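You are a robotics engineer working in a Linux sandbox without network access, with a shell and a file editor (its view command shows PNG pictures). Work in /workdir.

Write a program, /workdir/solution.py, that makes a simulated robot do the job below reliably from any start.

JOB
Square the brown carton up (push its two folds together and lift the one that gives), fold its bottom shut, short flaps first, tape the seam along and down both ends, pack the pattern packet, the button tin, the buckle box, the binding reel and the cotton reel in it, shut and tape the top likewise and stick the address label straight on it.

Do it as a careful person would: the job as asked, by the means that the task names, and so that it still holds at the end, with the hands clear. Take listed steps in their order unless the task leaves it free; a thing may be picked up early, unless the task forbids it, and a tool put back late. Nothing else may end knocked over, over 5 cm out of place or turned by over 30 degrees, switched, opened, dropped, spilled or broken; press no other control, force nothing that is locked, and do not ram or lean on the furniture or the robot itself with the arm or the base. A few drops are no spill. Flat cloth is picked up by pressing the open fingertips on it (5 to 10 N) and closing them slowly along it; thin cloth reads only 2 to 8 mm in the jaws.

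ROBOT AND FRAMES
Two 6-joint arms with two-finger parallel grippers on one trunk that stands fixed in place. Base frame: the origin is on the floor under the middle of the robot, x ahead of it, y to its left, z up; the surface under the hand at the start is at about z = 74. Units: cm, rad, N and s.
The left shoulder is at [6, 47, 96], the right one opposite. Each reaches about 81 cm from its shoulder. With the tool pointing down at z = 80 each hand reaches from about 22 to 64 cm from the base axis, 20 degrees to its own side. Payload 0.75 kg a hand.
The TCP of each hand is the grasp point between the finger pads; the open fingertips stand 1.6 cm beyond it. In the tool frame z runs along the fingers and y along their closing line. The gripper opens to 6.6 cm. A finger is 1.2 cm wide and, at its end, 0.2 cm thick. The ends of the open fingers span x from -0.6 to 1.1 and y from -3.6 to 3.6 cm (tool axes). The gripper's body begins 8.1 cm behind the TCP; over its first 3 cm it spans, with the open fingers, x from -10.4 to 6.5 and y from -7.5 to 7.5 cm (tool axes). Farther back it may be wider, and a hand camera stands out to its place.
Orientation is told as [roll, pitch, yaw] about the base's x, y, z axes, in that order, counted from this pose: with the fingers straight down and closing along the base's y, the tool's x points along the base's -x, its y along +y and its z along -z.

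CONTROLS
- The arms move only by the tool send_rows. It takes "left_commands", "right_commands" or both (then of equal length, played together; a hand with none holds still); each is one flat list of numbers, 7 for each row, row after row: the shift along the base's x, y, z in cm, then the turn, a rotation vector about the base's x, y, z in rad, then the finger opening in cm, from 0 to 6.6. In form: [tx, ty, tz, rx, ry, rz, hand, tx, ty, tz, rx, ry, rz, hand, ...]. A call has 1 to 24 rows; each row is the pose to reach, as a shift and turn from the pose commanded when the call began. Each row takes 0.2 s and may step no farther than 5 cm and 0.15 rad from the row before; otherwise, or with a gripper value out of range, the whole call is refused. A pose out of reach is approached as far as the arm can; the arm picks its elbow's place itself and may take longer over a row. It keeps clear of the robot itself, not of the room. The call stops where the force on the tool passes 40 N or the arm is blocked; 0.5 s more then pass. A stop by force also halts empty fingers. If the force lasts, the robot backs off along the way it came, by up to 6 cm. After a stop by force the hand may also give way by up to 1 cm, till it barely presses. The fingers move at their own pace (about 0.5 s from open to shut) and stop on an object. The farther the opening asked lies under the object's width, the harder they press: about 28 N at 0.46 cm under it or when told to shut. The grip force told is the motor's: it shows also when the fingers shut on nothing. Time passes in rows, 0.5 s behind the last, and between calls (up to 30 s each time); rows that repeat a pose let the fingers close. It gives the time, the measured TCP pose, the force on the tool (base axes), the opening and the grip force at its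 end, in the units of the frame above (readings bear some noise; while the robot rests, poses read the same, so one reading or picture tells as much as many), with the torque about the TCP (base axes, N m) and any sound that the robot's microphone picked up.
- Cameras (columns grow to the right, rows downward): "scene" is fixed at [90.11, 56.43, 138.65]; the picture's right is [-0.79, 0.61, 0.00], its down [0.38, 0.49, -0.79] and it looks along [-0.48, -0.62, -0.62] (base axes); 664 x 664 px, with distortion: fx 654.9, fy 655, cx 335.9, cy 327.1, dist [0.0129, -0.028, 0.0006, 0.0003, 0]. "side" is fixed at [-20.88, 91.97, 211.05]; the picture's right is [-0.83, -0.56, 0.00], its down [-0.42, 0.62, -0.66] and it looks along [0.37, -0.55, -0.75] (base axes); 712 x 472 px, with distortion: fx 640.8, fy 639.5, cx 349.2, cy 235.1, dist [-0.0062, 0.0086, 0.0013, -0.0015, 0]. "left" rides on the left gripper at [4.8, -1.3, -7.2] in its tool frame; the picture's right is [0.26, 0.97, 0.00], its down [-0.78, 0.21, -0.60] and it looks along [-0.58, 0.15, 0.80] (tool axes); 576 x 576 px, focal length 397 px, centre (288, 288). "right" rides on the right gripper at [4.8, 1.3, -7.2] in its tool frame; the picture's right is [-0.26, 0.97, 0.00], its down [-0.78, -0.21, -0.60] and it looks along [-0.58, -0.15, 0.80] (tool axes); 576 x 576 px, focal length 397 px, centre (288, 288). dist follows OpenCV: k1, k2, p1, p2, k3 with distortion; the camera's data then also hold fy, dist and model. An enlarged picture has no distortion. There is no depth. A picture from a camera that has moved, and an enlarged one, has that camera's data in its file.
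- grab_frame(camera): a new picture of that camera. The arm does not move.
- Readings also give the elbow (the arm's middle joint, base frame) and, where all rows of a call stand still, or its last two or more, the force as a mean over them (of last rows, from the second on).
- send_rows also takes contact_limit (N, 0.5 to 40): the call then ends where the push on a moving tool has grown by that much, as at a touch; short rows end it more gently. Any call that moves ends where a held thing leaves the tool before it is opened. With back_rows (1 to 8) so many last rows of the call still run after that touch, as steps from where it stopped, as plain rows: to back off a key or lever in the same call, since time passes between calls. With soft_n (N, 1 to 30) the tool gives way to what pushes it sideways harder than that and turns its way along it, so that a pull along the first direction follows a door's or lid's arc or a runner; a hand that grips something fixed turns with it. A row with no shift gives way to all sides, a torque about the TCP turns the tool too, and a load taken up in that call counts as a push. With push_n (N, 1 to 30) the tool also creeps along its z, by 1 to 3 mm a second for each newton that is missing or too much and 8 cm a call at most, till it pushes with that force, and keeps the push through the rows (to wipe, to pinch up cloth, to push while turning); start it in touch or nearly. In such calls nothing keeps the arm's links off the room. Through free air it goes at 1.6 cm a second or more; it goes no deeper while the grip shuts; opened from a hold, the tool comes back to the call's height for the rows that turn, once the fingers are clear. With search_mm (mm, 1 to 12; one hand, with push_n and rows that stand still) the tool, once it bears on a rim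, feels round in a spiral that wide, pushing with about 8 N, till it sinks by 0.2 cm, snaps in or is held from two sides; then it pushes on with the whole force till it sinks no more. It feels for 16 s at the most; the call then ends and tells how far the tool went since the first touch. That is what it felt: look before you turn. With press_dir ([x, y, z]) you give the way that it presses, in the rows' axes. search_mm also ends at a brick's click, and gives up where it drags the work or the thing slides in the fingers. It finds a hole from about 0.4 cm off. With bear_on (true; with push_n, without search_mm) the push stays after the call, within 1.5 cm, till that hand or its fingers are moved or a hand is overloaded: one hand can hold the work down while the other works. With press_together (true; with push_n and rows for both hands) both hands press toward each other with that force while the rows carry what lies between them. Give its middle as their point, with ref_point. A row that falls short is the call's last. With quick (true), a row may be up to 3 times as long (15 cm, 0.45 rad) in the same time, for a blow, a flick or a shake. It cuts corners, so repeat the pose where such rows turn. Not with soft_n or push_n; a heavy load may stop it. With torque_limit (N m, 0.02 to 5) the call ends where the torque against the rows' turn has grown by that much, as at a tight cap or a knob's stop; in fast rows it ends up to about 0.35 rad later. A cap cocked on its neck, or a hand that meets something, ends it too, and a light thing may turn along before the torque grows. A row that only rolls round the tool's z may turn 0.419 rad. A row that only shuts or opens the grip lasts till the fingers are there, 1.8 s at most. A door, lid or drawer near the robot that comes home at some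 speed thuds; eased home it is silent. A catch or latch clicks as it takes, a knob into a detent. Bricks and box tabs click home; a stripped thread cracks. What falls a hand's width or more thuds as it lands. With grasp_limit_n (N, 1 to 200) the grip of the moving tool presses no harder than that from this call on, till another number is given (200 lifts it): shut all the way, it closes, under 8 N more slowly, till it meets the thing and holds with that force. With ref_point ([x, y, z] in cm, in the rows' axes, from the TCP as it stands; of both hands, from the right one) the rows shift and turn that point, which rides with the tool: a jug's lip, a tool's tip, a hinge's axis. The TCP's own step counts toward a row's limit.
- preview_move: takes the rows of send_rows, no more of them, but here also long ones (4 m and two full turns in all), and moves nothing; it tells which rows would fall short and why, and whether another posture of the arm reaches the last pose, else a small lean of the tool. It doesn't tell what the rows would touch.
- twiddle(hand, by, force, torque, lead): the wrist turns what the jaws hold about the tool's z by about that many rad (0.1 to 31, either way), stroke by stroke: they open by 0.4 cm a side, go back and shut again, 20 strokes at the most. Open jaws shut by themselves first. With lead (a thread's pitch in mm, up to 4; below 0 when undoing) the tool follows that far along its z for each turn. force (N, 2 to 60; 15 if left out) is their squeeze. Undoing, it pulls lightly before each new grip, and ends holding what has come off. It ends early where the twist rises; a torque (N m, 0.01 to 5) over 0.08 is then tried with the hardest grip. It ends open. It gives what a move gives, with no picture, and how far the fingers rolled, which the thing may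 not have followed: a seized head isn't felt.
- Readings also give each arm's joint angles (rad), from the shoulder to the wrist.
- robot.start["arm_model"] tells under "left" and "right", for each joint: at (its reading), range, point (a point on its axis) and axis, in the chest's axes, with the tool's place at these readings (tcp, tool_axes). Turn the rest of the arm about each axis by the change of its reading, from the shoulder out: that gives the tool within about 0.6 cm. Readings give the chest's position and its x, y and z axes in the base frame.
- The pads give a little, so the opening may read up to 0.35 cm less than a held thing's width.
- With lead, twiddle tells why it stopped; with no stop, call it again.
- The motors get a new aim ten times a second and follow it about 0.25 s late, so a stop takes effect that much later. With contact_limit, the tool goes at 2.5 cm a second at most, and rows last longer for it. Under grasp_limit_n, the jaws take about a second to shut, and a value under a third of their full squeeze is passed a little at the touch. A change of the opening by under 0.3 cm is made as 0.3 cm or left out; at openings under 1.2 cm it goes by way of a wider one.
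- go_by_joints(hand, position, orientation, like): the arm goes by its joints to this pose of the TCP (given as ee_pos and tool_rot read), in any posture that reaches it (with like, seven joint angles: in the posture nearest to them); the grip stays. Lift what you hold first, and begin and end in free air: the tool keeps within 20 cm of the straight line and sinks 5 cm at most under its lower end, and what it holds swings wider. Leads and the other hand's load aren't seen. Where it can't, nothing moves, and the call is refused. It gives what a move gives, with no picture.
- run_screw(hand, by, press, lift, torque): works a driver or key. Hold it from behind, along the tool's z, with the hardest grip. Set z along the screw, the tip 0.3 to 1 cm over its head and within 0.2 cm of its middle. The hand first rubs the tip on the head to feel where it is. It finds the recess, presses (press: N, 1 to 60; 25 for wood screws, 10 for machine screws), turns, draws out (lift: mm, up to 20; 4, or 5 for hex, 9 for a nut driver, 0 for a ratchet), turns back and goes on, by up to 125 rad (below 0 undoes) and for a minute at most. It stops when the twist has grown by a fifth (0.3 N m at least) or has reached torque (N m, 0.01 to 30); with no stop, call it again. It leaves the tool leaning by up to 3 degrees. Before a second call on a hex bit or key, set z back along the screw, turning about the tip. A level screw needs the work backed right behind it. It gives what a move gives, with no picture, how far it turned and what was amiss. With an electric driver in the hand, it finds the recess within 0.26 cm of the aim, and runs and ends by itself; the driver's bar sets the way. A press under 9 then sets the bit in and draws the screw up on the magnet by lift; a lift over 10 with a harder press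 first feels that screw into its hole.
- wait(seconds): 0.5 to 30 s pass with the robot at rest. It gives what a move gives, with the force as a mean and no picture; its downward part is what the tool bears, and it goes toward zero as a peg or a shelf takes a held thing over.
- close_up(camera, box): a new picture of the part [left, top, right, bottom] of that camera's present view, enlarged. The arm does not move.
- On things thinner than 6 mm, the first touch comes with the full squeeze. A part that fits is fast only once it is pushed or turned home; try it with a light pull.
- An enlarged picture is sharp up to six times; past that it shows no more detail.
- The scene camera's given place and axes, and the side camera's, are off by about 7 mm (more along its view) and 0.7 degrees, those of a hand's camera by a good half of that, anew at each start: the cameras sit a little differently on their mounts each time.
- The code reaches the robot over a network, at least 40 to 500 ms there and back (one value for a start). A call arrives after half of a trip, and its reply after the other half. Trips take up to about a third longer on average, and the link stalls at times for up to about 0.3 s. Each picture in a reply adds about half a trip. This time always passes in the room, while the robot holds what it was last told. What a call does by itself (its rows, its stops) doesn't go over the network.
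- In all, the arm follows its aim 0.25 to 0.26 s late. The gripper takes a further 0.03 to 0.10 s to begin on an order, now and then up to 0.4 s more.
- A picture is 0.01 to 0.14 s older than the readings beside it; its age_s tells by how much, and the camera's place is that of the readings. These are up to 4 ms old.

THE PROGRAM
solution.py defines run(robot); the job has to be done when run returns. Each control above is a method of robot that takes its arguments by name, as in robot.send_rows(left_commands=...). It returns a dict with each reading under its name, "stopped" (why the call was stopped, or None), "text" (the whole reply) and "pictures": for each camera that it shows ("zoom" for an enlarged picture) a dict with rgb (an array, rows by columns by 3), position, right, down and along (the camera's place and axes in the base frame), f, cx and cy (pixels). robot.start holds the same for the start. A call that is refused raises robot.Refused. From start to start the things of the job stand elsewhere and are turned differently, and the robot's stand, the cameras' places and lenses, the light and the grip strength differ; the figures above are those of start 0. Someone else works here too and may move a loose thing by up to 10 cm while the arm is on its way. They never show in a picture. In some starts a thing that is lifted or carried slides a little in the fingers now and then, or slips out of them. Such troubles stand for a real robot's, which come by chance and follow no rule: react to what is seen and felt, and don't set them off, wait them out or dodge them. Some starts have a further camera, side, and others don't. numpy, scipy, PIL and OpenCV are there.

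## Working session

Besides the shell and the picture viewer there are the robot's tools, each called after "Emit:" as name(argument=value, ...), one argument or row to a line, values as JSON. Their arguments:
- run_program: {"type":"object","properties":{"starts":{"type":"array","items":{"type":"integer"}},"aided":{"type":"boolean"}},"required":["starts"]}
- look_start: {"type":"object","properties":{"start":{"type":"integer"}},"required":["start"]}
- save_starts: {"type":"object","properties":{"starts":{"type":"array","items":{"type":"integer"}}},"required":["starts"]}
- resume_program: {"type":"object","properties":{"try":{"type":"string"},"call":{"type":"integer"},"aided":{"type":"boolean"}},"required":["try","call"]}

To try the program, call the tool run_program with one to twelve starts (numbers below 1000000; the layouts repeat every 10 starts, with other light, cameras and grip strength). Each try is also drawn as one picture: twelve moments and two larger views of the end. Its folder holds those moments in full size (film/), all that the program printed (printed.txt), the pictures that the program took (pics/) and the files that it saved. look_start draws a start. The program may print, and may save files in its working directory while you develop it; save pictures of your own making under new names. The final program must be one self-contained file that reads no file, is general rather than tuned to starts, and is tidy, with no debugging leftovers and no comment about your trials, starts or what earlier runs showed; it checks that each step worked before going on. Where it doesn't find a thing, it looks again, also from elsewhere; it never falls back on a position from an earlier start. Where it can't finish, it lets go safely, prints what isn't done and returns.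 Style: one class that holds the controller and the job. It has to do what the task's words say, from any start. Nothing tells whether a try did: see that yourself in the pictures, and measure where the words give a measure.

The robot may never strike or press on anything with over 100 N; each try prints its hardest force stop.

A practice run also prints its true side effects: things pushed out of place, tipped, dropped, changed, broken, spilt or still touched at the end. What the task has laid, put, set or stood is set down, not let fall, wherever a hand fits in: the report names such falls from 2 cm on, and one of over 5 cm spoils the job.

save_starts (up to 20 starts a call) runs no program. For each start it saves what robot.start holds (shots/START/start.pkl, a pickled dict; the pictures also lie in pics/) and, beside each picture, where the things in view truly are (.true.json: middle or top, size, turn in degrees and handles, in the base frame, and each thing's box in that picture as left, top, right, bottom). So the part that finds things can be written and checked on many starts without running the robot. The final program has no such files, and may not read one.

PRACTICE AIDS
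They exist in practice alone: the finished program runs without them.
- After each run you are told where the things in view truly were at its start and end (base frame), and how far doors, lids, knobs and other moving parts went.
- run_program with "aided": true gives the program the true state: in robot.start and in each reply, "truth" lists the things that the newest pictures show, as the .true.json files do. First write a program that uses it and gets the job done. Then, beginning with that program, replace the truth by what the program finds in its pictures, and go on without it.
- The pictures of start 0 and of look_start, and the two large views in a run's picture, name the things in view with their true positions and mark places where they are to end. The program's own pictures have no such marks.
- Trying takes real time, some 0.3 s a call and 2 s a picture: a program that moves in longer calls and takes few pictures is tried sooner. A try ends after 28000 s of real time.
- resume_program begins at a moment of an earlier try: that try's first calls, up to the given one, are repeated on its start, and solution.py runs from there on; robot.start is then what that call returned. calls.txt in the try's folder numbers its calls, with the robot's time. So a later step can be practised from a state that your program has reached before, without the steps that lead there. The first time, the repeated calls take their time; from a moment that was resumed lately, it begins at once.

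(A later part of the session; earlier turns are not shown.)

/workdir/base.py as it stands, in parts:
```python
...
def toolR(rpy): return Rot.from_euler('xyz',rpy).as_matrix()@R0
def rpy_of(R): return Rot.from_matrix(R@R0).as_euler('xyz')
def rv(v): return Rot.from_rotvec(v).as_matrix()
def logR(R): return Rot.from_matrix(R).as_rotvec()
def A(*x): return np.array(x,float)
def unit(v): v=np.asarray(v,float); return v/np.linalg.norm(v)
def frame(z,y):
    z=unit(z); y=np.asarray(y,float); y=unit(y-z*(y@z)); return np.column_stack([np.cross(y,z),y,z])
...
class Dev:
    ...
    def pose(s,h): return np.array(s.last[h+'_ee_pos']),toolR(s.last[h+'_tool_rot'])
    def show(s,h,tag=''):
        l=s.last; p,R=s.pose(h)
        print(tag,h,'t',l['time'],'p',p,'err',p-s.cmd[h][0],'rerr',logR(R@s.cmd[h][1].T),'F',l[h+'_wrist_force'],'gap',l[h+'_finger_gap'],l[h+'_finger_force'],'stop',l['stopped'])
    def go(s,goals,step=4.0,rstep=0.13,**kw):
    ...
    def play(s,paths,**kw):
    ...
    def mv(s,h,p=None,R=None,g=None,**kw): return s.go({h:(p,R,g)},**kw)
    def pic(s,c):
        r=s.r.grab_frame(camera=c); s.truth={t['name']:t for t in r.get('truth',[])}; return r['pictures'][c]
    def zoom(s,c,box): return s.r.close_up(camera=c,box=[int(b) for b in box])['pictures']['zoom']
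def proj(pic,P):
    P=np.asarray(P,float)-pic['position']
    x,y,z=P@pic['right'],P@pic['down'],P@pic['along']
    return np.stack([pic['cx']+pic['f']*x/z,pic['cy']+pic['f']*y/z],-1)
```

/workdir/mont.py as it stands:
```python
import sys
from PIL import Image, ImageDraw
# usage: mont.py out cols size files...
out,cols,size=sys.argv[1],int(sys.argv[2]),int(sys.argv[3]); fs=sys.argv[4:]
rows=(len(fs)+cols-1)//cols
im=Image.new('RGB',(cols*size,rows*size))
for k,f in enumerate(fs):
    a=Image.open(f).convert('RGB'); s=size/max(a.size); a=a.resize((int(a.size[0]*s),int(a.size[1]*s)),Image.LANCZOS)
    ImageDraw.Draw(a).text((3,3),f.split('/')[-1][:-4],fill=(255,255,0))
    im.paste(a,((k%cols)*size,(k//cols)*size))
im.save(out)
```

View /workdir/v/m.png

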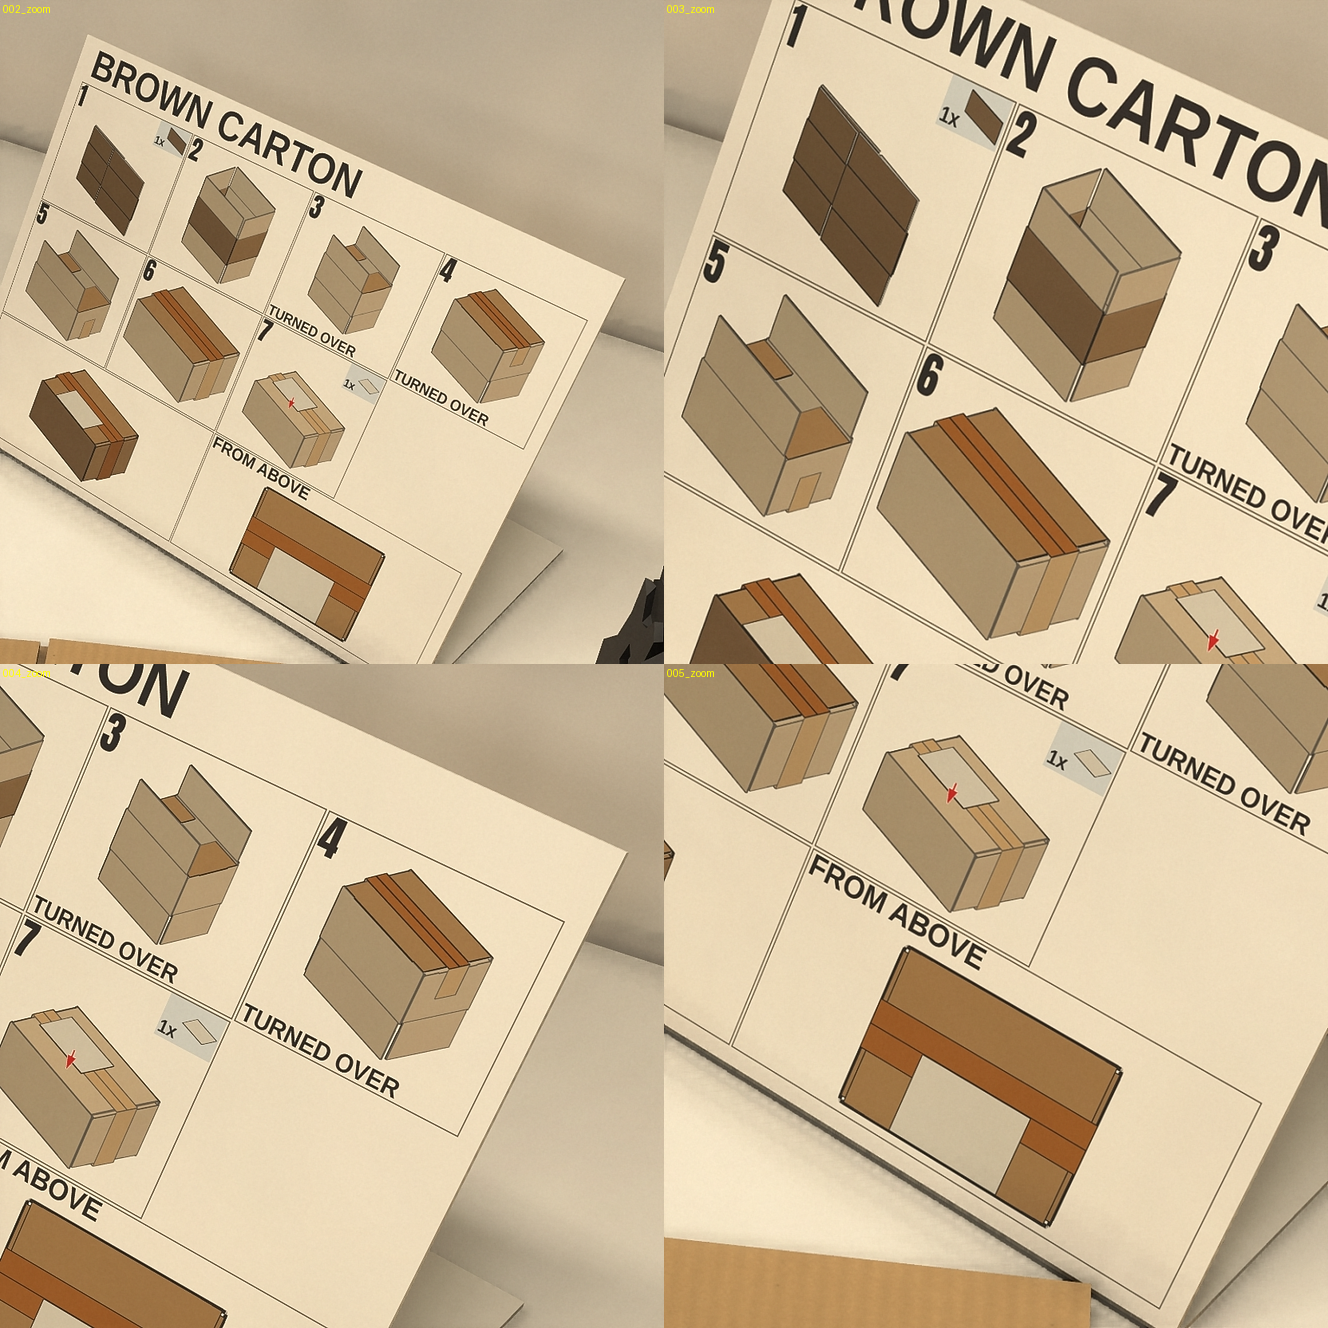

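View /workdir/v/m2.png

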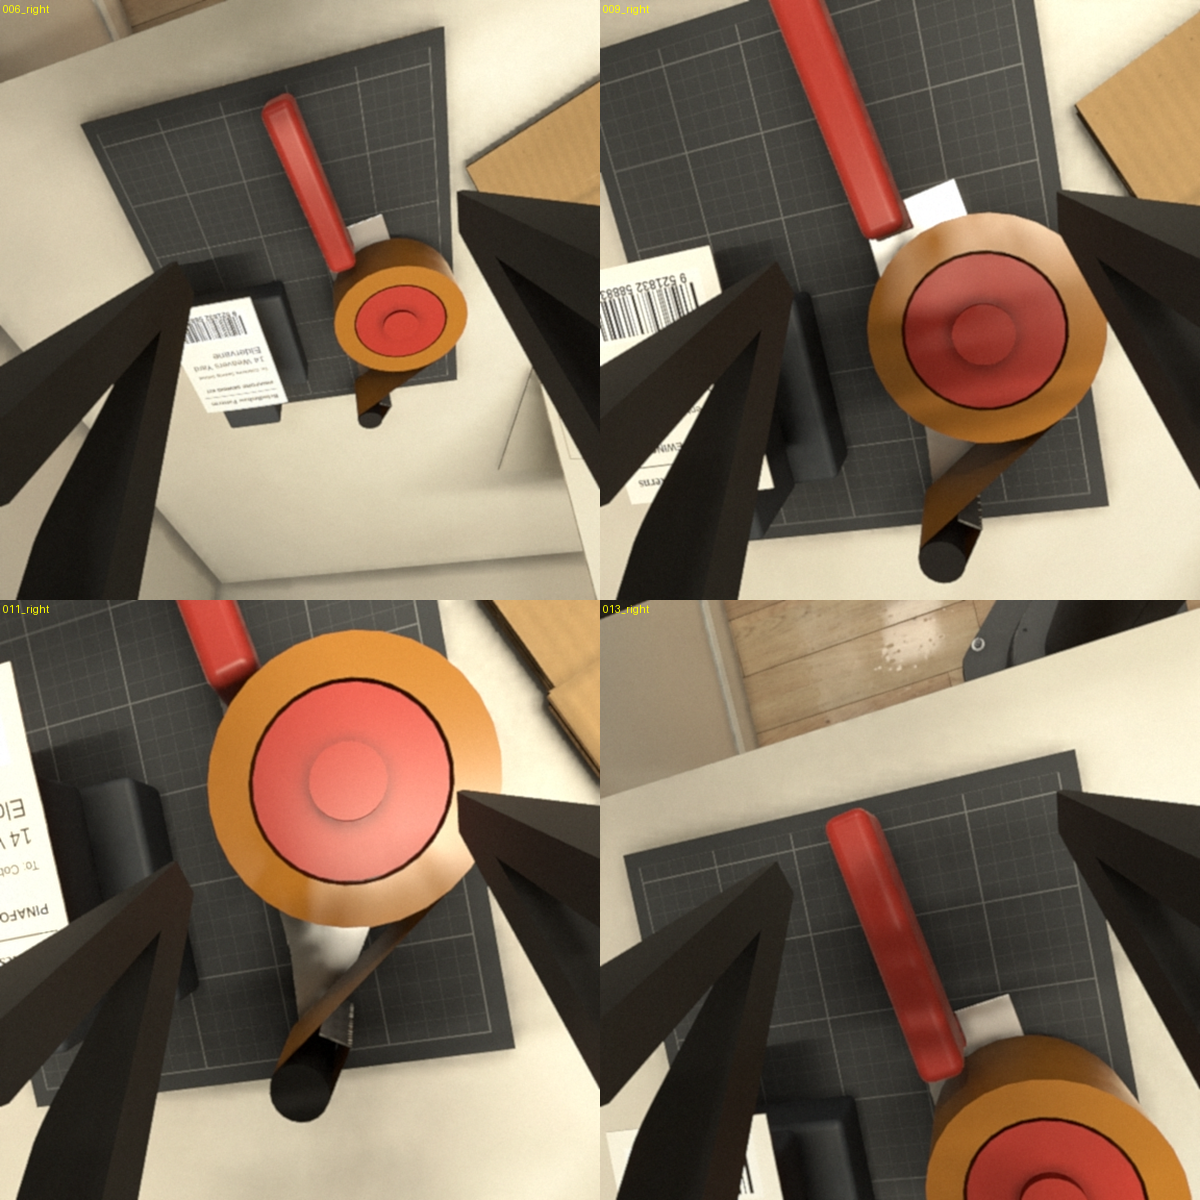

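```bash
cd /workdir; pip list 2>/dev/null | head -40; cat > kin.py <<'EOF'
# analytic kinematics of the two arms
SH={'left':A(6,47,96),'right':A(6,-47,96)}
SG={'left':-1.,'right':1.}
L1=30.594; OFF=np.arctan2(6,30); L2=30.0; L3=19.97
LIM=np.array([[-3.054,3.054],[-1.815,1.2217],[0.035,3.1067],[-3.054,3.054],[-1.8326,2.199],[-3.054,3.054]])
def Rz(a): c,s=np.cos(a),np.sin(a); return np.array([[c,-s,0],[s,c,0],[0,0,1]])
def Ry(a): c,s=np.cos(a),np.sin(a); return np.array([[c,0,s],[0,1,0],[-s,0,c]])
def Rx(a): c,s=np.cos(a),np.sin(a); return np.array([[1,0,0],[0,c,-s],[0,s,c]])
def fk(h,q,all=False):
    if len(q)==7: q=[q[0],q[1]]+list(q[3:])
    s=SG[h]; B=Rz(s*q[0])
    e=SH[h]+B@Ry(q[1]+OFF)@A(0,0,L1)
    F=B@Ry(q[1]+q[2]); w=e+F@A(0,0,L2)
    R=F@Rz(s*q[3])@Ry(q[4])@Rz(s*q[5])
    p=w+R[:,2]*L3
    return (p,R,e,w) if all else (p,R)
def ik(h,p,R,flip=False):
    s=SG[h]; w=p-R[:,2]*L3-SH[h]
    az=np.arctan2(w[1],w[0]); r=np.hypot(w[0],w[1]); D=np.hypot(r,w[2])
    c=(D*D-L1*L1-L2*L2)/(2*L1*L2)
    if abs(c)>1: return None
    b=np.arccos(c); a=np.arctan2(r,w[2])-np.arctan2(L2*np.sin(b),L1+L2*np.cos(b))
    q1=a-OFF; q2=b+OFF
    M=(Rz(az)@Ry(q1+q2)).T@R
    q4=np.arccos(np.clip(M[2,2],-1,1)); q3=np.arctan2(M[1,2],M[0,2]); q5=np.arctan2(M[2,1],-M[2,0])
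    if flip: q4=-q4; q3=(q3+2*np.pi)%(2*np.pi)-np.pi; q5=(q5+2*np.pi)%(2*np.pi)-np.pi
    return np.array([s*az,q1,q2,s*q3,q4,s*q5])
def wdist(h,p,R): return np.linalg.norm(p-R[:,2]*L3-SH[h])
def inlim(q,m=0.0): return q is not None and np.all(q>LIM[:,0]+m) and np.all(q<LIM[:,1]-m)
EOF
cat base.py kin.py > lib.py; python3 -c "
from lib import *
for h,q,p,r in (('left',[0.956, 0.552, 0.0, 0.951, -0.405, 1.382, 0.977],[44.39, 5.91, 102.68],[0.024, -0.476, -0.009]),('right',[0.099, -0.51, 0.0, 2.042, 0.017, 1.566, 0.098],[27.31, -44.56, 106.27],[0.021, -0.042, 0.0]),('left',[0.798, 0.915, 0.0, 0.309, 0.01, 1.922, -0.314],[44.68, 7.08, 99.85],[-0.011, -0.001, -1.114])):
    P,R,e,w=fk(h,q,True); print(P,p,rpy_of(R).round(3),r,e,ik(h,np.array(p),toolR(r)).round(3),wdist(h,P,R))
import pickle
for s in range(10):
    st=pickle.load(open(f'shots/{s}/start.pkl','rb')); print(s,st['left_ee_pos'],st['right_ee_pos'],st['chest position'],st['arm_model']['left']['point'][1],list(st['pictures']))
"
python3 - <<'EOF'
import sys; sys.path.insert(0,'/workdir')
from lib import *
import pickle
def ray(pic,uv):
    d=pic['along']+pic['right']*(uv[0]-pic['cx'])/pic['f']+pic['down']*(uv[1]-pic['cy'])/pic['f']; return d
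def onz(pic,uv,z): d=ray(pic,uv); return pic['position']+d*(z-pic['position'][2])/d[2]
def tri(pics,uvs):
    M=np.zeros((3,3));b=np.zeros(3)
    for p,uv in zip(pics,uvs):
        d=unit(ray(p,uv)); Q=np.eye(3)-np.outer(d,d); M+=Q; b+=Q@p['position']
    return np.linalg.solve(M,b)
st=pickle.load(open('/workdir/shots/0/start.pkl','rb')); sc=st['pictures']['scene']; sd=st['pictures']['side']
print('table corner',onz(sc,(197,169),74),onz(sc,(664,492),74),onz(sd,(317,55),74),onz(sd,(55,320),74))
print('platform corner',tri([sc,sd],[(265,144),(527,122)]), onz(sc,(265,144),83.3),onz(sc,(664,352),83.3))
print('card',onz(sc,(265,554),74),tri([sc,sd],[(80,478),(160,168)]),onz(sd,(215,240),74),onz(sd,(301,180),74))
EOF
```

```text
[ 44.46   5.93 102.7 ] [44.39, 5.91, 102.68] [ 0.03 -0.48 -0.01] [0.024, -0.476, -0.009] [ 18.02  29.98 118.4 ] [ 0.96  0.55  0.95 -0.4   1.38  0.98] 56.3435128856823
[ 27.3  -44.54 106.33] [27.31, -44.56, 106.27] [ 0.02 -0.04  0.  ] [0.021, -0.042, 0.0] [ -3.36 -47.93 125.11] [ 0.1  -0.51  2.04  0.02  1.56  0.1 ] 36.60104419331457
[44.66  7.09 99.77] [44.68, 7.08, 99.85] [-0.01  0.   -1.11] [-0.011, -0.001, -1.114] [ 25.15  27.36 109.54] [ 0.8   0.92  0.3   0.01  1.93 -0.31] 60.49969209128225
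0 [36.35, 20.65, 100.14] [33.26, -11.71, 99.42] [-0.01, -0.01, 95.99] [6.0, 47.0, 0.0] ['scene', 'right', 'left', 'side']
1 [44.05, 30.29, 98.55] [34.01, -9.01, 99.82] [-0.0, 0.0, 96.01] [6.0, 47.0, 0.0] ['scene', 'right', 'left', 'side']
2 [30.41, 37.65, 108.05] [28.51, 2.56, 95.51] [0.01, 0.01, 96.0] [6.0, 47.0, 0.0] ['scene', 'right', 'left', 'side']
3 [34.35, 23.82, 106.55] [34.49, -6.67, 99.6] [-0.0, 0.0, 96.0] [6.0, 47.0, 0.0] ['scene', 'right', 'left', 'side']
4 [38.02, 36.69, 106.38] [34.88, -4.26, 98.88] [-0.0, 0.0, 96.0] [6.0, 47.0, 0.0] ['scene', 'right', 'left', 'side']
5 [36.8, 46.79, 98.33] [28.38, 3.56, 95.43] [0.01, 0.0, 96.01] [6.0, 47.0, 0.0] ['scene', 'right', 'left', 'side']
6 [36.88, 37.84, 101.87] [35.04, -0.34, 95.45] [0.01, -0.01, 95.99] [6.0, 47.0, 0.0] ['scene', 'right', 'left', 'side']
7 [44.21, 40.82, 104.95] [34.58, -6.55, 102.18] [-0.0, -0.0, 96.0] [6.0, 47.0, 0.0] ['scene', 'right', 'left', 'side']
8 [30.86, 35.27, 103.18] [35.04, 1.0, 95.49] [0.01, -0.0, 96.0] [6.0, 47.0, 0.0] ['scene', 'right', 'left', 'side']
9 [42.22, 29.21, 102.25] [27.81, -7.61, 104.2] [0.01, 0.01, 96.01] [6.0, 47.0, 0.0] ['scene', 'right', 'left', 'side']
table corner [ 28.93 -74.93  74.  ] [28.12 41.21 74.  ] [107.14 -77.26  74.  ] [92.69 57.37 74.  ]
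platform corner [ 19.13 -64.23  84.64] [ 20.35 -58.27  83.3 ] [16.35 31.09 83.3 ]
card [70.88 18.75 74.  ] [86.03 19.06 99.7 ] [76.91 14.26 74.  ] [ 71.32 -18.99  74.  ]
```

View /workdir/runs/003_start4/film.png

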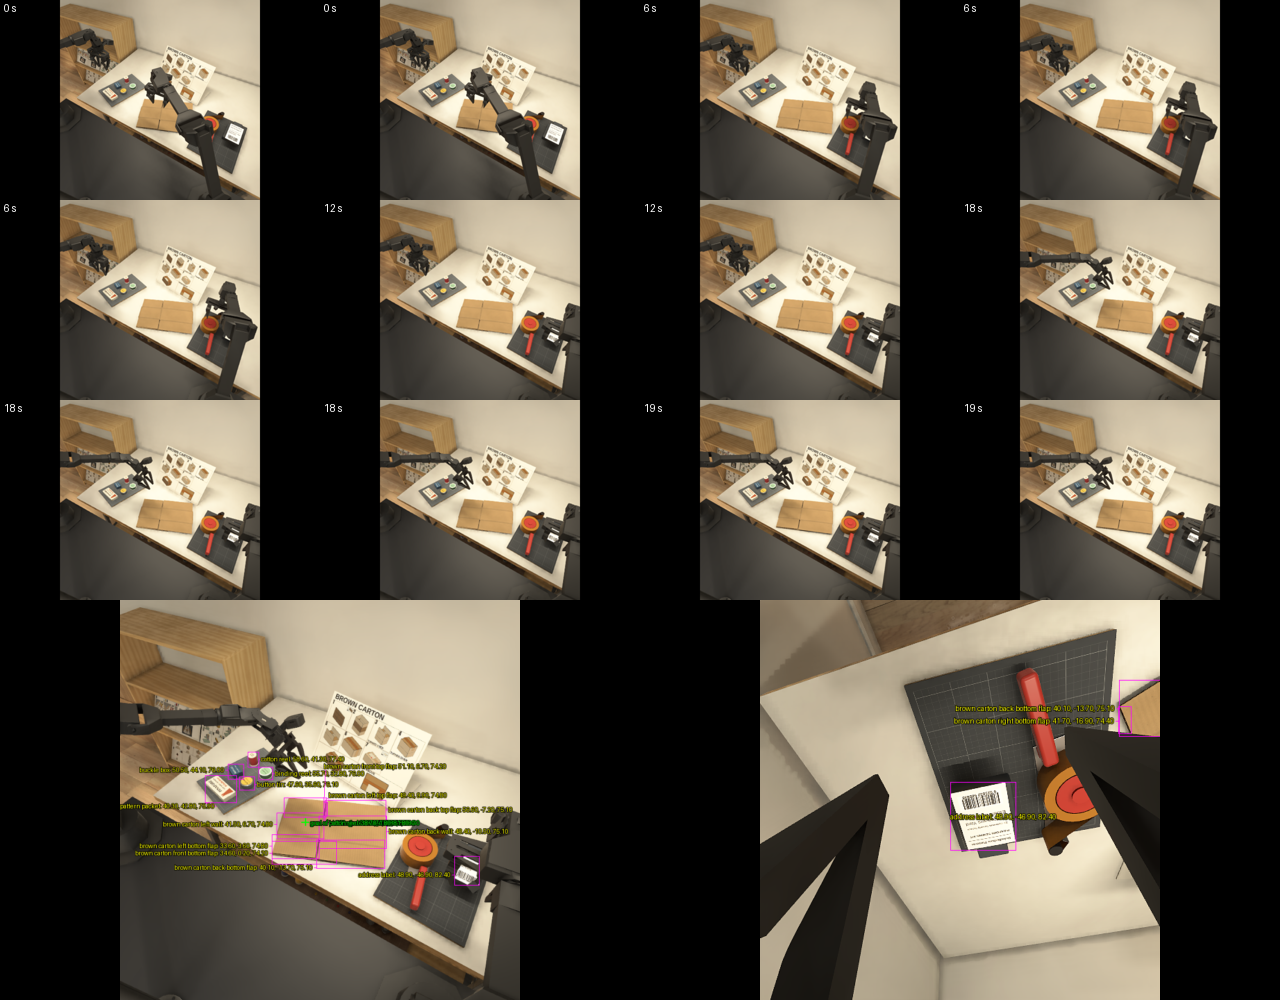

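```bash
cd /workdir; cat >> kin.py <<'EOF'
def short(n): return n.replace('brown carton','C').replace(' flap','').replace('bottom','B').replace('top','T').replace(' ','')
def angles(tr):
    T=tr.values() if isinstance(tr,dict) else tr
    out=' '.join(f"{short(t['name'])[1:]}={t['now']:.0f}" for t in T if 'now' in t)
    for t in T:
        if t['name']=='brown carton': out+=f" C={t['centre']} yaw {t['yaw']} tilt {t['tilt']}"
    return out
def around(pic,P,half):
    u,v=proj(pic,P); r=half*pic['f']/np.linalg.norm(np.asarray(P)-pic['position'])
    H,W=pic['rgb'].shape[:2]; r=min(r,H/2-1); u=np.clip(u,r,W-r); v=np.clip(v,r,H-r)
    return [u-r,v-r,u+r,v+r]
EOF
cat > exp.py <<'EOF'
def run(robot):
    d=Dev(robot)
    sc=robot.start['pictures']['scene']
    T={t['name']:t for t in robot.start['truth']}
    # gripper shape
    P=A(42,18,100)
    los=unit(P-sc['position']); 
    d.mv('right',A(33,-30,100))
    z=unit(A(0,0,-1)-los*(los@A(0,0,-1)))
    for y in (los,np.cross(z,los)):
        for sgn in (1,-1):
            R=frame(z,sgn*y); q=ik('left',P,R)
            print(q)
            if inlim(q) and abs(q[5])<2.2:
                d.mv('left',P,R,g=6.6 if y is los else 0); d.show('left'); d.zoom('scene',around(sc,P-R[:,2]*8,14)); break
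    C=np.array(T['brown carton']['centre']); a=np.arctan2(-0.113,0.994)
    w=A(np.cos(a),np.sin(a),0); v=A(-w[1],w[0],0); up=A(0,0,1)
    C[2]=74
    def tip(h,p,R,**k): return (p-R[:,2]*1.6,R,k.get('g'))
    tl=np.radians(25); RL=frame(-v*np.sin(tl)-up*np.cos(tl),w)
    tr=np.radians(10); RR=frame(v*np.sin(tr)-up*np.cos(tr),-w)
    pl=C+v*12.5; pr=C-v*27.5
    print(ik('left',pl,RL),ik('right',pr,RR))
    d.go({'left':tip('left',pl+up*10,RL,g=4),'right':tip('right',pr+up*10,RR,g=4)})
    d.go({'left':tip('left',pl+up*2,RL),'right':tip('right',pr+up*2,RR)}); d.show('left'); d.show('right')
    d.pic('left'); d.pic('right')
    for zz in (1,0.5,0,-0.5):
        d.go({'left':tip('left',pl+up*zz,RL),'right':tip('right',pr+up*zz,RR)}); d.show('left'); d.show('right')
    d.go({'left':tip('left',pl+up*0.1,RL),'right':tip('right',pr+up*0.1,RR)})
    d.zoom('scene',around(sc,C-v*7+up*5,30))
    for k in (1,2):
        d.go({'left':tip('left',pl+up*0.1-v*k*0.8,RL),'right':tip('right',pr+up*0.1+v*k*0.8,RR)},step=0.5); d.show('left'); d.show('right'); print(angles(d.last['truth']))
    H=C-v*11+up*0.2
    for th in (10,20,35,50,65,80,90):
        t=np.radians(th)
        fold=H+(-v*np.cos(t)+up*np.sin(t))*15
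        d.go({'right':tip('right',fold-up*(0.3+1.5*np.sin(t))+v*0.3,RR)},step=1); d.show('right'); print(angles(d.last['truth']))
        if th in (20,50,90): d.zoom('scene',around(sc,C-v*7+up*5,30))
    d.go({'right':tip('right',fold-up*1.8-v*8,RR)},step=1); d.show('right'); print(angles(d.last['truth']))
    d.last=robot.wait(seconds=3); print(angles(d.last['truth']))
    d.zoom('scene',around(sc,C-v*7+up*5,30))
EOF
cat base.py kin.py > lib.py; cat lib.py exp.py > solution.py
```

```text
(no output)
```

Emit:
run_program(
  starts=[0],
  aided=true,
)

```text
start 0: the program ran to its end; ended at 36 s after 30 calls; force stops 0; side effects: none; picture: runs/004_start0/film.png
truly, at the start (base frame, cm): brown carton middle [40.7, -2.8, 74.2], turned -97.0 degrees; pattern packet middle [46.2, 17.1, 75.9], turned -180.0 degrees; brown carton inside top [36.2, -2.3, 81.8], turned -97.0 degrees; button tin middle [51.3, 26.0, 76.1], turned 176.0 degrees; buckle box middle [42.3, 26.6, 76.0], turned 168.0 degrees; binding reel middle [51.9, 34.6, 76.0], turned 176.0 degrees; cotton reel middle [42.9, 35.2, 77.4], turned 176.0 degrees; address label middle [48.9, -53.2, 82.4], turned -94.0 degrees; brown carton back bottom flap middle [30.1, -16.7, 75.1], turned to 0.0 degrees (shut 90.0, open 0.0); brown carton back wall middle [39.0, -17.7, 75.1], turned to 178.0 degrees (shut 90.0, open 0.0); brown carton front bottom flap middle [31.8, -1.8, 74.2], turned to 0.0 degrees (shut 90.0, open 0.0); brown carton left bottom flap middle [32.6, 1.6, 74.8], turned to 0.0 degrees (shut 90.0, open 0.0); brown carton left wall middle [41.1, 0.6, 74.8], turned to 2.0 degrees (shut 90.0, open 0.0); goods board middle [46.9, 27.9, 74.4], turned 176.0 degrees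; brown carton back top flap middle [47.8, -18.7, 75.1], turned to 0.0 degrees (shut 90.0, open 0.0); brown carton front top flap middle [49.5, -3.9, 74.2], turned to 0.0 degrees (shut 90.0, open 0.0)
truly, at the end (base frame, cm): brown carton middle [40.7, -2.8, 74.2], turned -97.0 degrees; pattern packet middle [46.2, 17.1, 75.9], turned -180.0 degrees; brown carton inside top [36.3, -2.2, 81.8], turned -97.0 degrees; button tin middle [51.3, 26.0, 76.1], turned 176.0 degrees; buckle box middle [42.3, 26.6, 76.0], turned 168.0 degrees; binding reel middle [51.9, 34.6, 76.0], turned 176.0 degrees; cotton reel middle [42.9, 35.2, 77.4], turned 176.0 degrees; address label middle [48.9, -53.2, 82.4], turned -94.0 degrees; brown carton left wall middle [41.1, 0.7, 74.8], turned to 2.0 degrees (shut 90.0, open 0.0); brown carton left bottom flap middle [32.7, 1.7, 74.8], turned to 0.0 degrees (shut 90.0, open 0.0); brown carton left top flap middle [49.5, -0.3, 74.8], turned to 0.0 degrees (shut 90.0, open 0.0); brown carton back wall middle [38.9, -17.6, 75.1], turned to 178.0 degrees (shut 90.0, open 0.0); brown carton front bottom flap middle [31.9, -1.7, 74.2], turned to 0.0 degrees (shut 90.0, open 0.0); brown carton front top flap middle [49.5, -3.8, 74.2], turned to 0.0 degrees (shut 90.0, open 0.0); brown carton back bottom flap middle [30.1, -16.6, 75.1], turned to 0.0 degrees (shut 90.0, open 0.0); brown carton back top flap middle [47.8, -18.7, 75.1], turned to 0.0 degrees (shut 90.0, open 0.0)
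truly, parts that move: brown carton back bottom flap turns from 90 (shut) to 0 (open) degrees: 0 at the start, 0 to 0 on the way, 0 at the end; brown carton back wall turns from 90 (shut) to 0 (open) degrees: 178 at the start, 178 to 178 on the way, 178 at the end; brown carton front bottom flap turns from 90 (shut) to 0 (open) degrees: 0 at the start, 0 to 0 on the way, 0 at the end; brown carton left bottom flap turns from 90 (shut) to 0 (open) degrees: 0 at the start, 0 to 0 on the way, 0 at the end; brown carton left wall turns from 90 (shut) to 0 (open) degrees: 2 at the start, 2 to 2 on the way, 2 at the end; brown carton back top flap turns from 90 (shut) to 0 (open) degrees: 0 at the start, 0 to 0 on the way, 0 at the end; brown carton front top flap turns from 90 (shut) to 0 (open) degrees: 0 at the start, 0 to 0 on the way, 0 at the end; brown carton left top flap turns from 90 (shut) to 0 (open) degrees: 0 at the start, 0 to 0 on the way, 0 at the end
ackB=0 C=[40.7, -2.8, 74.2] yaw -97.0 tilt 0
 left t 20.1 p [42.03 10.17 76.1 ] err [0.02 1.47 0.55] rerr [-0.    0.04  0.  ] F [-14.4, 18.0, 18.4] gap 4.18 4.4 stop None
 right t 20.1 p [ 37.26 -29.33  76.2 ] err [-0.48 -0.52  0.52] rerr [0.01 0.03 0.  ] F [-4.6, -2.9, 1.8] gap 4.0 0.0 stop None
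rightwall=2 leftwall=2 rightB=-0 backwall=178 leftB=0 rightT=-0 leftT=0 backB=0 C=[40.7, -2.8, 74.2] yaw -97.0 tilt 0
 right t 21.3 p [ 37.11 -28.95  77.46] err [-0.68 -0.56 -0.36] rerr [0.   0.05 0.  ] F [-0.4, -1.5, -5.4] gap 4.0 0.0 stop None
rightwall=2 leftwall=2 rightB=-0 backwall=178 leftB=0 rightT=-0 leftT=0 backB=0 C=[40.7, -2.8, 74.2] yaw -97.0 tilt 0
 right t 22.5 p [ 37.25 -28.32  79.77] err [-0.62 -0.61 -0.32] rerr [0.   0.05 0.  ] F [-0.5, -0.4, -5.6] gap 4.0 0.0 stop None
rightwall=2 leftwall=2 backwall=178 rightB=-0 leftB=0 rightT=-0 leftT=0 backB=0 C=[40.7, -2.8, 74.2] yaw -97.0 tilt 0
 right t 24.1 p [ 37.47 -26.49  82.89] err [-0.6  -0.57 -0.33] rerr [-0.    0.05  0.  ] F [0.3, -0.7, -5.0] gap 4.0 0.1 stop None
leftwall=2 rightwall=2 backwall=178 leftB=0 leftT=0 rightB=-0 rightT=-0 backB=0 C=[40.7, -2.8, 74.2] yaw -97.0 tilt 0
 right t 25.5 p [ 37.8  -23.82  85.31] err [-0.57 -0.53 -0.51] rerr [-0.    0.05  0.  ] F [-0.8, -2.1, -3.3] gap 4.0 0.1 stop None
leftwall=2 rightwall=2 backwall=178 leftB=0 leftT=0 rightB=-0 rightT=-0 backB=0 C=[40.7, -2.8, 74.2] yaw -97.0 tilt 0
 right t 27.1 p [ 38.6  -20.47  87.99] err [-0.14 -0.46  0.28] rerr [0.01 0.03 0.  ] F [-6.8, -5.1, 0.8] gap 4.0 0.0 stop None
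leftwall=2 leftB=0 leftT=0 backwall=178 rightwall=2 frontB=0 frontT=0 backT=0 C=[40.7, -2.8, 74.2] yaw -97.0 tilt 0
 right t 28.6 p [ 38.97 -16.83  88.96] err [-0.2  -0.53  0.19] rerr [0.   0.03 0.  ] F [-6.5, -6.7, 0.1] gap 4.0 0.0 stop None
leftwall=2 leftB=0 leftT=0 backwall=178 rightwall=2 frontB=0 frontT=0 backT=0 C=[40.7, -2.8, 74.2] yaw -97.0 tilt 0
 right t 29.8 p [ 39.12 -14.26  89.04] err [-0.34 -0.55  0.06] rerr [0.   0.03 0.  ] F [-5.9, -7.0, -0.2] gap 4.0 0.0 stop None
leftwall=2 leftB=0 leftT=0 backwall=178 frontB=0 frontT=0 rightwall=2 backB=0 C=[40.7, -2.8, 74.2] yaw -97.0 tilt 0
 right t 32.4 p [ 38.37 -21.95  88.76] err [-0.15  0.   -0.22] rerr [-0.    0.04  0.  ] F [7.1, 5.6, -1.4] gap 4.0 0.1 stop None
leftwall=2 leftB=0 leftT=0 rightwall=2 backwall=178 frontB=0 frontT=0 rightB=-0 C=[40.7, -2.8, 74.2] yaw -97.0 tilt 0
leftwall=2 leftB=0 leftT=0 rightwall=2 backwall=178 frontB=0 frontT=0 rightB=-0 C=[40.7, -2.8, 74.2] yaw -97.0 tilt 0
```

```bash
cd /workdir; R=$(ls -d runs/* | tail -1); ls $R/pics | grep png | tr '\n' ' '; python3 mont.py v/m.png 3 520 $(ls $R/pics/*.png | grep -v /000_)
```

```text
000_left.png 000_right.png 000_scene.png 000_side.png 003_zoom.png 006_zoom.png 010_left.png 011_right.png 017_zoom.png 023_zoom.png 027_zoom.png 032_zoom.png 036_zoom.png 
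```

View /workdir/v/m.png

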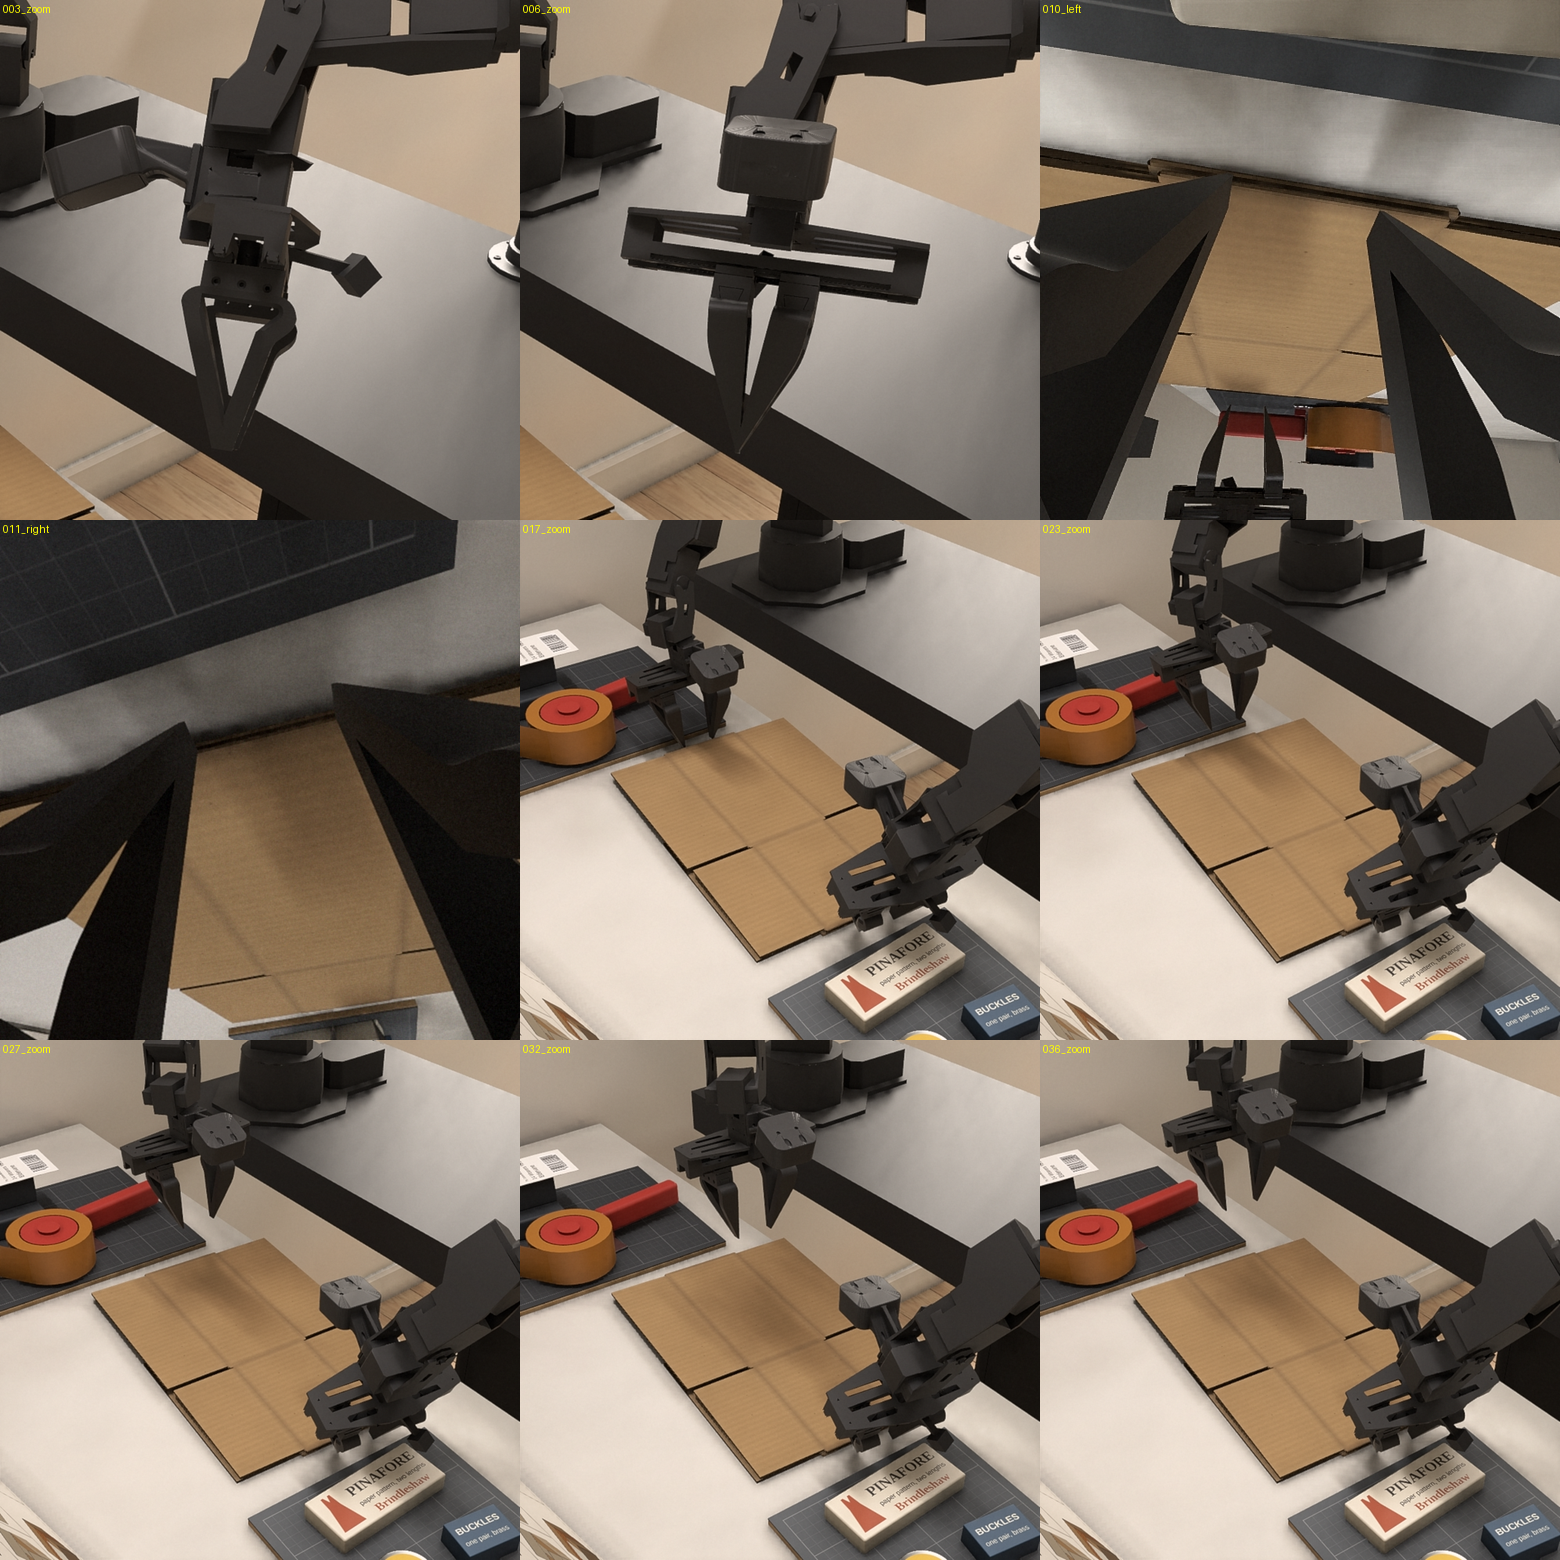

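```bash
cd /workdir; head -24 runs/004_start0/printed.txt | cut -c1-170; cat runs/004_start0/calls.txt | tr '\n' ';'
```

```text
[ 0.91  0.34  1.41 -0.57  1.42 -3.03]
[ 0.91  0.34  1.41 -0.57  1.42  0.11]
 left t 4.0 p [ 42.01  18.12 100.45] err [0.01 0.12 0.45] rerr [-0.02  0.02  0.  ] F [0.1, -1.4, 3.0] gap 6.59 0.0 stop None
[ 0.91  0.34  1.41 -0.57  1.42  1.68]
 left t 7.4 p [ 42.18  18.17 100.21] err [0.18 0.17 0.21] rerr [ 0.01 -0.01 -0.01] F [0.2, 2.2, 1.3] gap 0.0 22.0 stop None
[ 0.66  0.79  1.55  0.63  0.66 -1.49] [ 0.41  0.48  2.15  0.35  0.45 -1.36]
 left t 13.2 p [41.97 10.15 77.85] err [-0.22 -0.14  0.4 ] rerr [-0.01  0.02 -0.01] F [1.5, -1.6, 2.3] gap 4.0 0.2 stop None
 right t 13.2 p [ 37.44 -30.23  78.43] err [-0.12  0.17  0.85] rerr [0.01 0.02 0.01] F [0.5, 1.6, 3.0] gap 4.0 0.0 stop None
 left t 14.3 p [41.94 10.13 76.88] err [-0.25 -0.16  0.43] rerr [-0.01  0.02 -0.01] F [1.2, -2.5, 2.5] gap 4.0 0.0 stop None
 right t 14.3 p [ 37.49 -30.25  77.31] err [-0.07  0.15  0.73] rerr [0.01 0.02 0.01] F [-0.1, 1.4, 3.6] gap 4.0 0.1 stop None
 left t 15.2 p [41.87 10.16 76.23] err [-0.32 -0.13  0.28] rerr [-0.01  0.02 -0.01] F [0.5, -1.7, 3.8] gap 4.0 0.1 stop None
 right t 15.2 p [ 37.47 -30.27  76.84] err [-0.09  0.13  0.76] rerr [0.01 0.02 0.  ] F [0.5, 0.9, 3.8] gap 4.0 0.0 stop None
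 left t 16.0 p [41.93 10.18 76.16] err [-0.26 -0.11  0.71] rerr [-0.01  0.02 -0.01] F [-4.0, 4.3, 10.2] gap 4.03 1.6 stop None
 right t 16.0 p [ 37.43 -30.28  76.34] err [-0.13  0.12  0.76] rerr [0.01 0.03 0.  ] F [-0.5, 0.2, 1.9] gap 4.0 0.1 stop None
 left t 16.8 p [41.98 10.18 76.15] err [-0.21 -0.11  1.2 ] rerr [-0.02  0.02 -0.01] F [-9.2, 9.3, 19.8] gap 4.1 3.4 stop None
 right t 16.8 p [ 37.46 -30.28  75.95] err [-0.1   0.12  0.87] rerr [0.01 0.02 0.  ] F [-1.0, -0.6, 6.4] gap 4.0 0.0 stop None
 left t 19.0 p [41.98 10.17 76.12] err [-0.12  0.67  0.57] rerr [-0.01  0.03 -0.01] F [-11.4, 13.8, 14.7] gap 4.1 3.1 stop None
 right t 19.0 p [ 37.14 -30.01  76.02] err [-0.51 -0.4   0.34] rerr [0.01 0.04 0.  ] F [-3.8, -2.5, 0.3] gap 4.0 0.0 stop None
rightwall=2 leftwall=2 rightB=-0 leftB=0 backwall=178 rightT=-0 leftT=0 backB=0 C=[40.7, -2.8, 74.2] yaw -97.0 tilt 0
 left t 20.1 p [42.03 10.17 76.1 ] err [0.02 1.47 0.55] rerr [-0.    0.04  0.  ] F [-14.4, 18.0, 18.4] gap 4.18 4.4 stop None
 right t 20.1 p [ 37.26 -29.33  76.2 ] err [-0.48 -0.52  0.52] rerr [0.01 0.03 0.  ] F [-4.6, -2.9, 1.8] gap 4.0 0.0 stop None
rightwall=2 leftwall=2 rightB=-0 backwall=178 leftB=0 rightT=-0 leftT=0 backB=0 C=[40.7, -2.8, 74.2] yaw -97.0 tilt 0
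 right t 21.3 p [ 37.11 -28.95  77.46] err [-0.68 -0.56 -0.36] rerr [0.   0.05 0.  ] F [-0.4, -1.5, -5.4] gap 4.0 0.0 stop None
rightwall=2 leftwall=2 rightB=-0 backwall=178 leftB=0 rightT=-0 leftT=0 backB=0 C=[40.7, -2.8, 74.2] yaw -97.0 tilt 0
1 1.6 s send_rows;2 4.0 s send_rows;3 4.2 s close_up;4 7.4 s send_rows;5 7.5 s close_up;6 12.1 s send_rows;7 13.2 s send_rows;8 13.3 s grab_frame;9 13.5 s grab_frame;10 14.3 s send_rows;11 15.2 s send_rows;12 16.0 s send_rows;13 16.8 s send_rows;14 17.6 s send_rows;15 17.8 s close_up;16 19.0 s send_rows;17 20.1 s send_rows;18 21.3 s send_rows;19 22.5 s send_rows;20 22.6 s close_up;21 24.1 s send_rows;22 25.5 s send_rows;23 25.6 s close_up;24 27.1 s send_rows;25 28.6 s send_rows;26 29.8 s send_rows;27 29.9 s close_up;28 32.4 s send_rows;29 36.0 s wait;30 36.1 s close_up;
```

```bash
cd /workdir; cat >> kin.py <<'EOF'
UP=A(0,0,1)
_log=open('log.txt','w')
def log(*a):
    s=' '.join(f'{x:.2f}' if isinstance(x,float) else str(x) for x in a); _log.write(s+'\n'); _log.flush()
def show(s,h,tag=''):
    l=s.last; p,R=s.pose(h)
    log(tag,h[0],'t',l['time'],'p',p,'e',p-s.cmd[h][0],'re',logR(R@s.cmd[h][1].T),'F',l[h+'_wrist_force'],'g',l[h+'_finger_gap'],l[h+'_finger_force'],l['stopped'] or '')
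Dev.show=show
def settle(s,goals,tol=0.15,n=3):
    for k in range(n):
        G={}
        for h,(p,R) in goals.items():
            pm,Rm=s.pose(h); e=p-pm; w=logR(R@Rm.T)
            if np.linalg.norm(e)>tol or np.linalg.norm(w)>0.02:
                pc,Rc=s.cmd[h]; G[h]=(pc+e*0.9,rv(w*0.8)@Rc,None)
        if not G: break
        s.go(G)
Dev.settle=settle
def touch(s,h,d,dist,lim=6,step=0.4):
    pc,Rc=s.cmd[h]; off=s.pose(h)[0]-pc
    n=int(np.ceil(dist/step)); P=[(pc+d*dist*i/n,Rc,s.grip[h]) for i in range(1,n+1)]
    s.play({h:P},contact_limit=lim)
    return s.last['stopped']
Dev.touch=touch
def tip(p,R): return p-R[:,2]*1.6
def shot(d,P,half,cam='scene'):
    r=d.r.close_up(camera=cam,box=[int(b) for b in around(d.fixed[cam],P,half)]); d.truth={t['name']:t for t in r.get('truth',[])}
    log('   shot',len(d.shots),angles(d.truth)); d.shots.append(1); return r['pictures']['zoom']
Dev.shot=shot; Dev.shots=[]
def fixed(s): return pickle.load(open(f'/workdir/shots/{s}/start.pkl','rb'))['pictures']
EOF
cat > exp.py <<'EOF'
def run(robot):
    d=Dev(robot); d.fixed=fixed(0)
    T={t['name']:t for t in robot.start['truth']}
    C=np.array(T['brown carton']['centre']); a=np.arctan2(-0.113,0.994)
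    w=A(np.cos(a),np.sin(a),0); v=A(-w[1],w[0],0); up=UP
    C[2]=74
    tl=np.radians(30); RL=frame(-v*np.sin(tl)-up*np.cos(tl),w)
    tr=np.radians(15); RR=frame(v*np.sin(tr)-up*np.cos(tr),-w)
    pl=C+v*12.8; pr=C-v*27.8
    d.go({'left':(tip(pl+up*10,RL),RL,4),'right':(tip(pr+up*10,RR),RR,4)})
    d.go({'left':(tip(pl+up*2.5,RL),RL,4),'right':(tip(pr+up*2.5,RR),RR,4)})
    for h in ('left','right'):
        d.show(h); log(d.touch(h,-up,4,lim=5)); d.show(h,'touch'); log(d.last['text'][:300]) if h=='left' else 0
        d.go({h:(None,None,None)}); d.show(h,'again')
    zl=d.pose('left')[0][2]; zr=d.pose('right')[0][2]
    for k in range(3):
        d.go({h:(d.cmd[h][0]+up*0.15,None,None) for h in ('left','right')}); d.show('left'); d.show('right')
    d.shot(C-v*7+up*5,30)
    for k in range(5):
        d.go({'left':(d.cmd['left'][0]-v*(0.7 if k<3 else 0),None,None),'right':(d.cmd['right'][0]+v*0.7,None,None)},step=0.4); d.show('left'); d.show('right'); log(angles(d.last['truth']))
    d.shot(C-v*7+up*5,30)
    H=C-v*11+up*0.2
    for th in (5,10,20,35,50,65,80,90):
        t=np.radians(th)
        fold=H+(-v*np.cos(t)+up*np.sin(t))*15
        d.go({'right':(tip(fold-up*(0.3+1.5*np.sin(t))+v*1.0,RR),RR,None)},step=1); d.show('right'); log(angles(d.last['truth']))
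        if th in (20,50,90): d.shot(C-v*7+up*5,30)
    d.go({'right':(tip(fold-up*1.8-v*8,RR),RR,None)},step=1); d.show('right'); log(angles(d.last['truth']))
    d.last=robot.wait(seconds=3); log(angles(d.last['truth']))
    d.shot(C-v*7+up*5,30)
EOF
cat base.py kin.py > lib.py; cat lib.py exp.py > solution.py
cat > last.sh <<'EOF'
#!/bin/bash
# last.sh [cols] [size] : log and montage of the newest run
cd /workdir; R=$(ls -d runs/* | tail -1); echo $R; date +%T
[ -f $R/log.txt ] && cut -c1-200 $R/log.txt | tail -${3:-70}
python3 mont.py v/m.png ${1:-3} ${2:-440} $(ls $R/pics/*.png | grep -v /000_ | tail -${4:-12})
EOF
chmod +x last.sh
```

```text
(no output)
```

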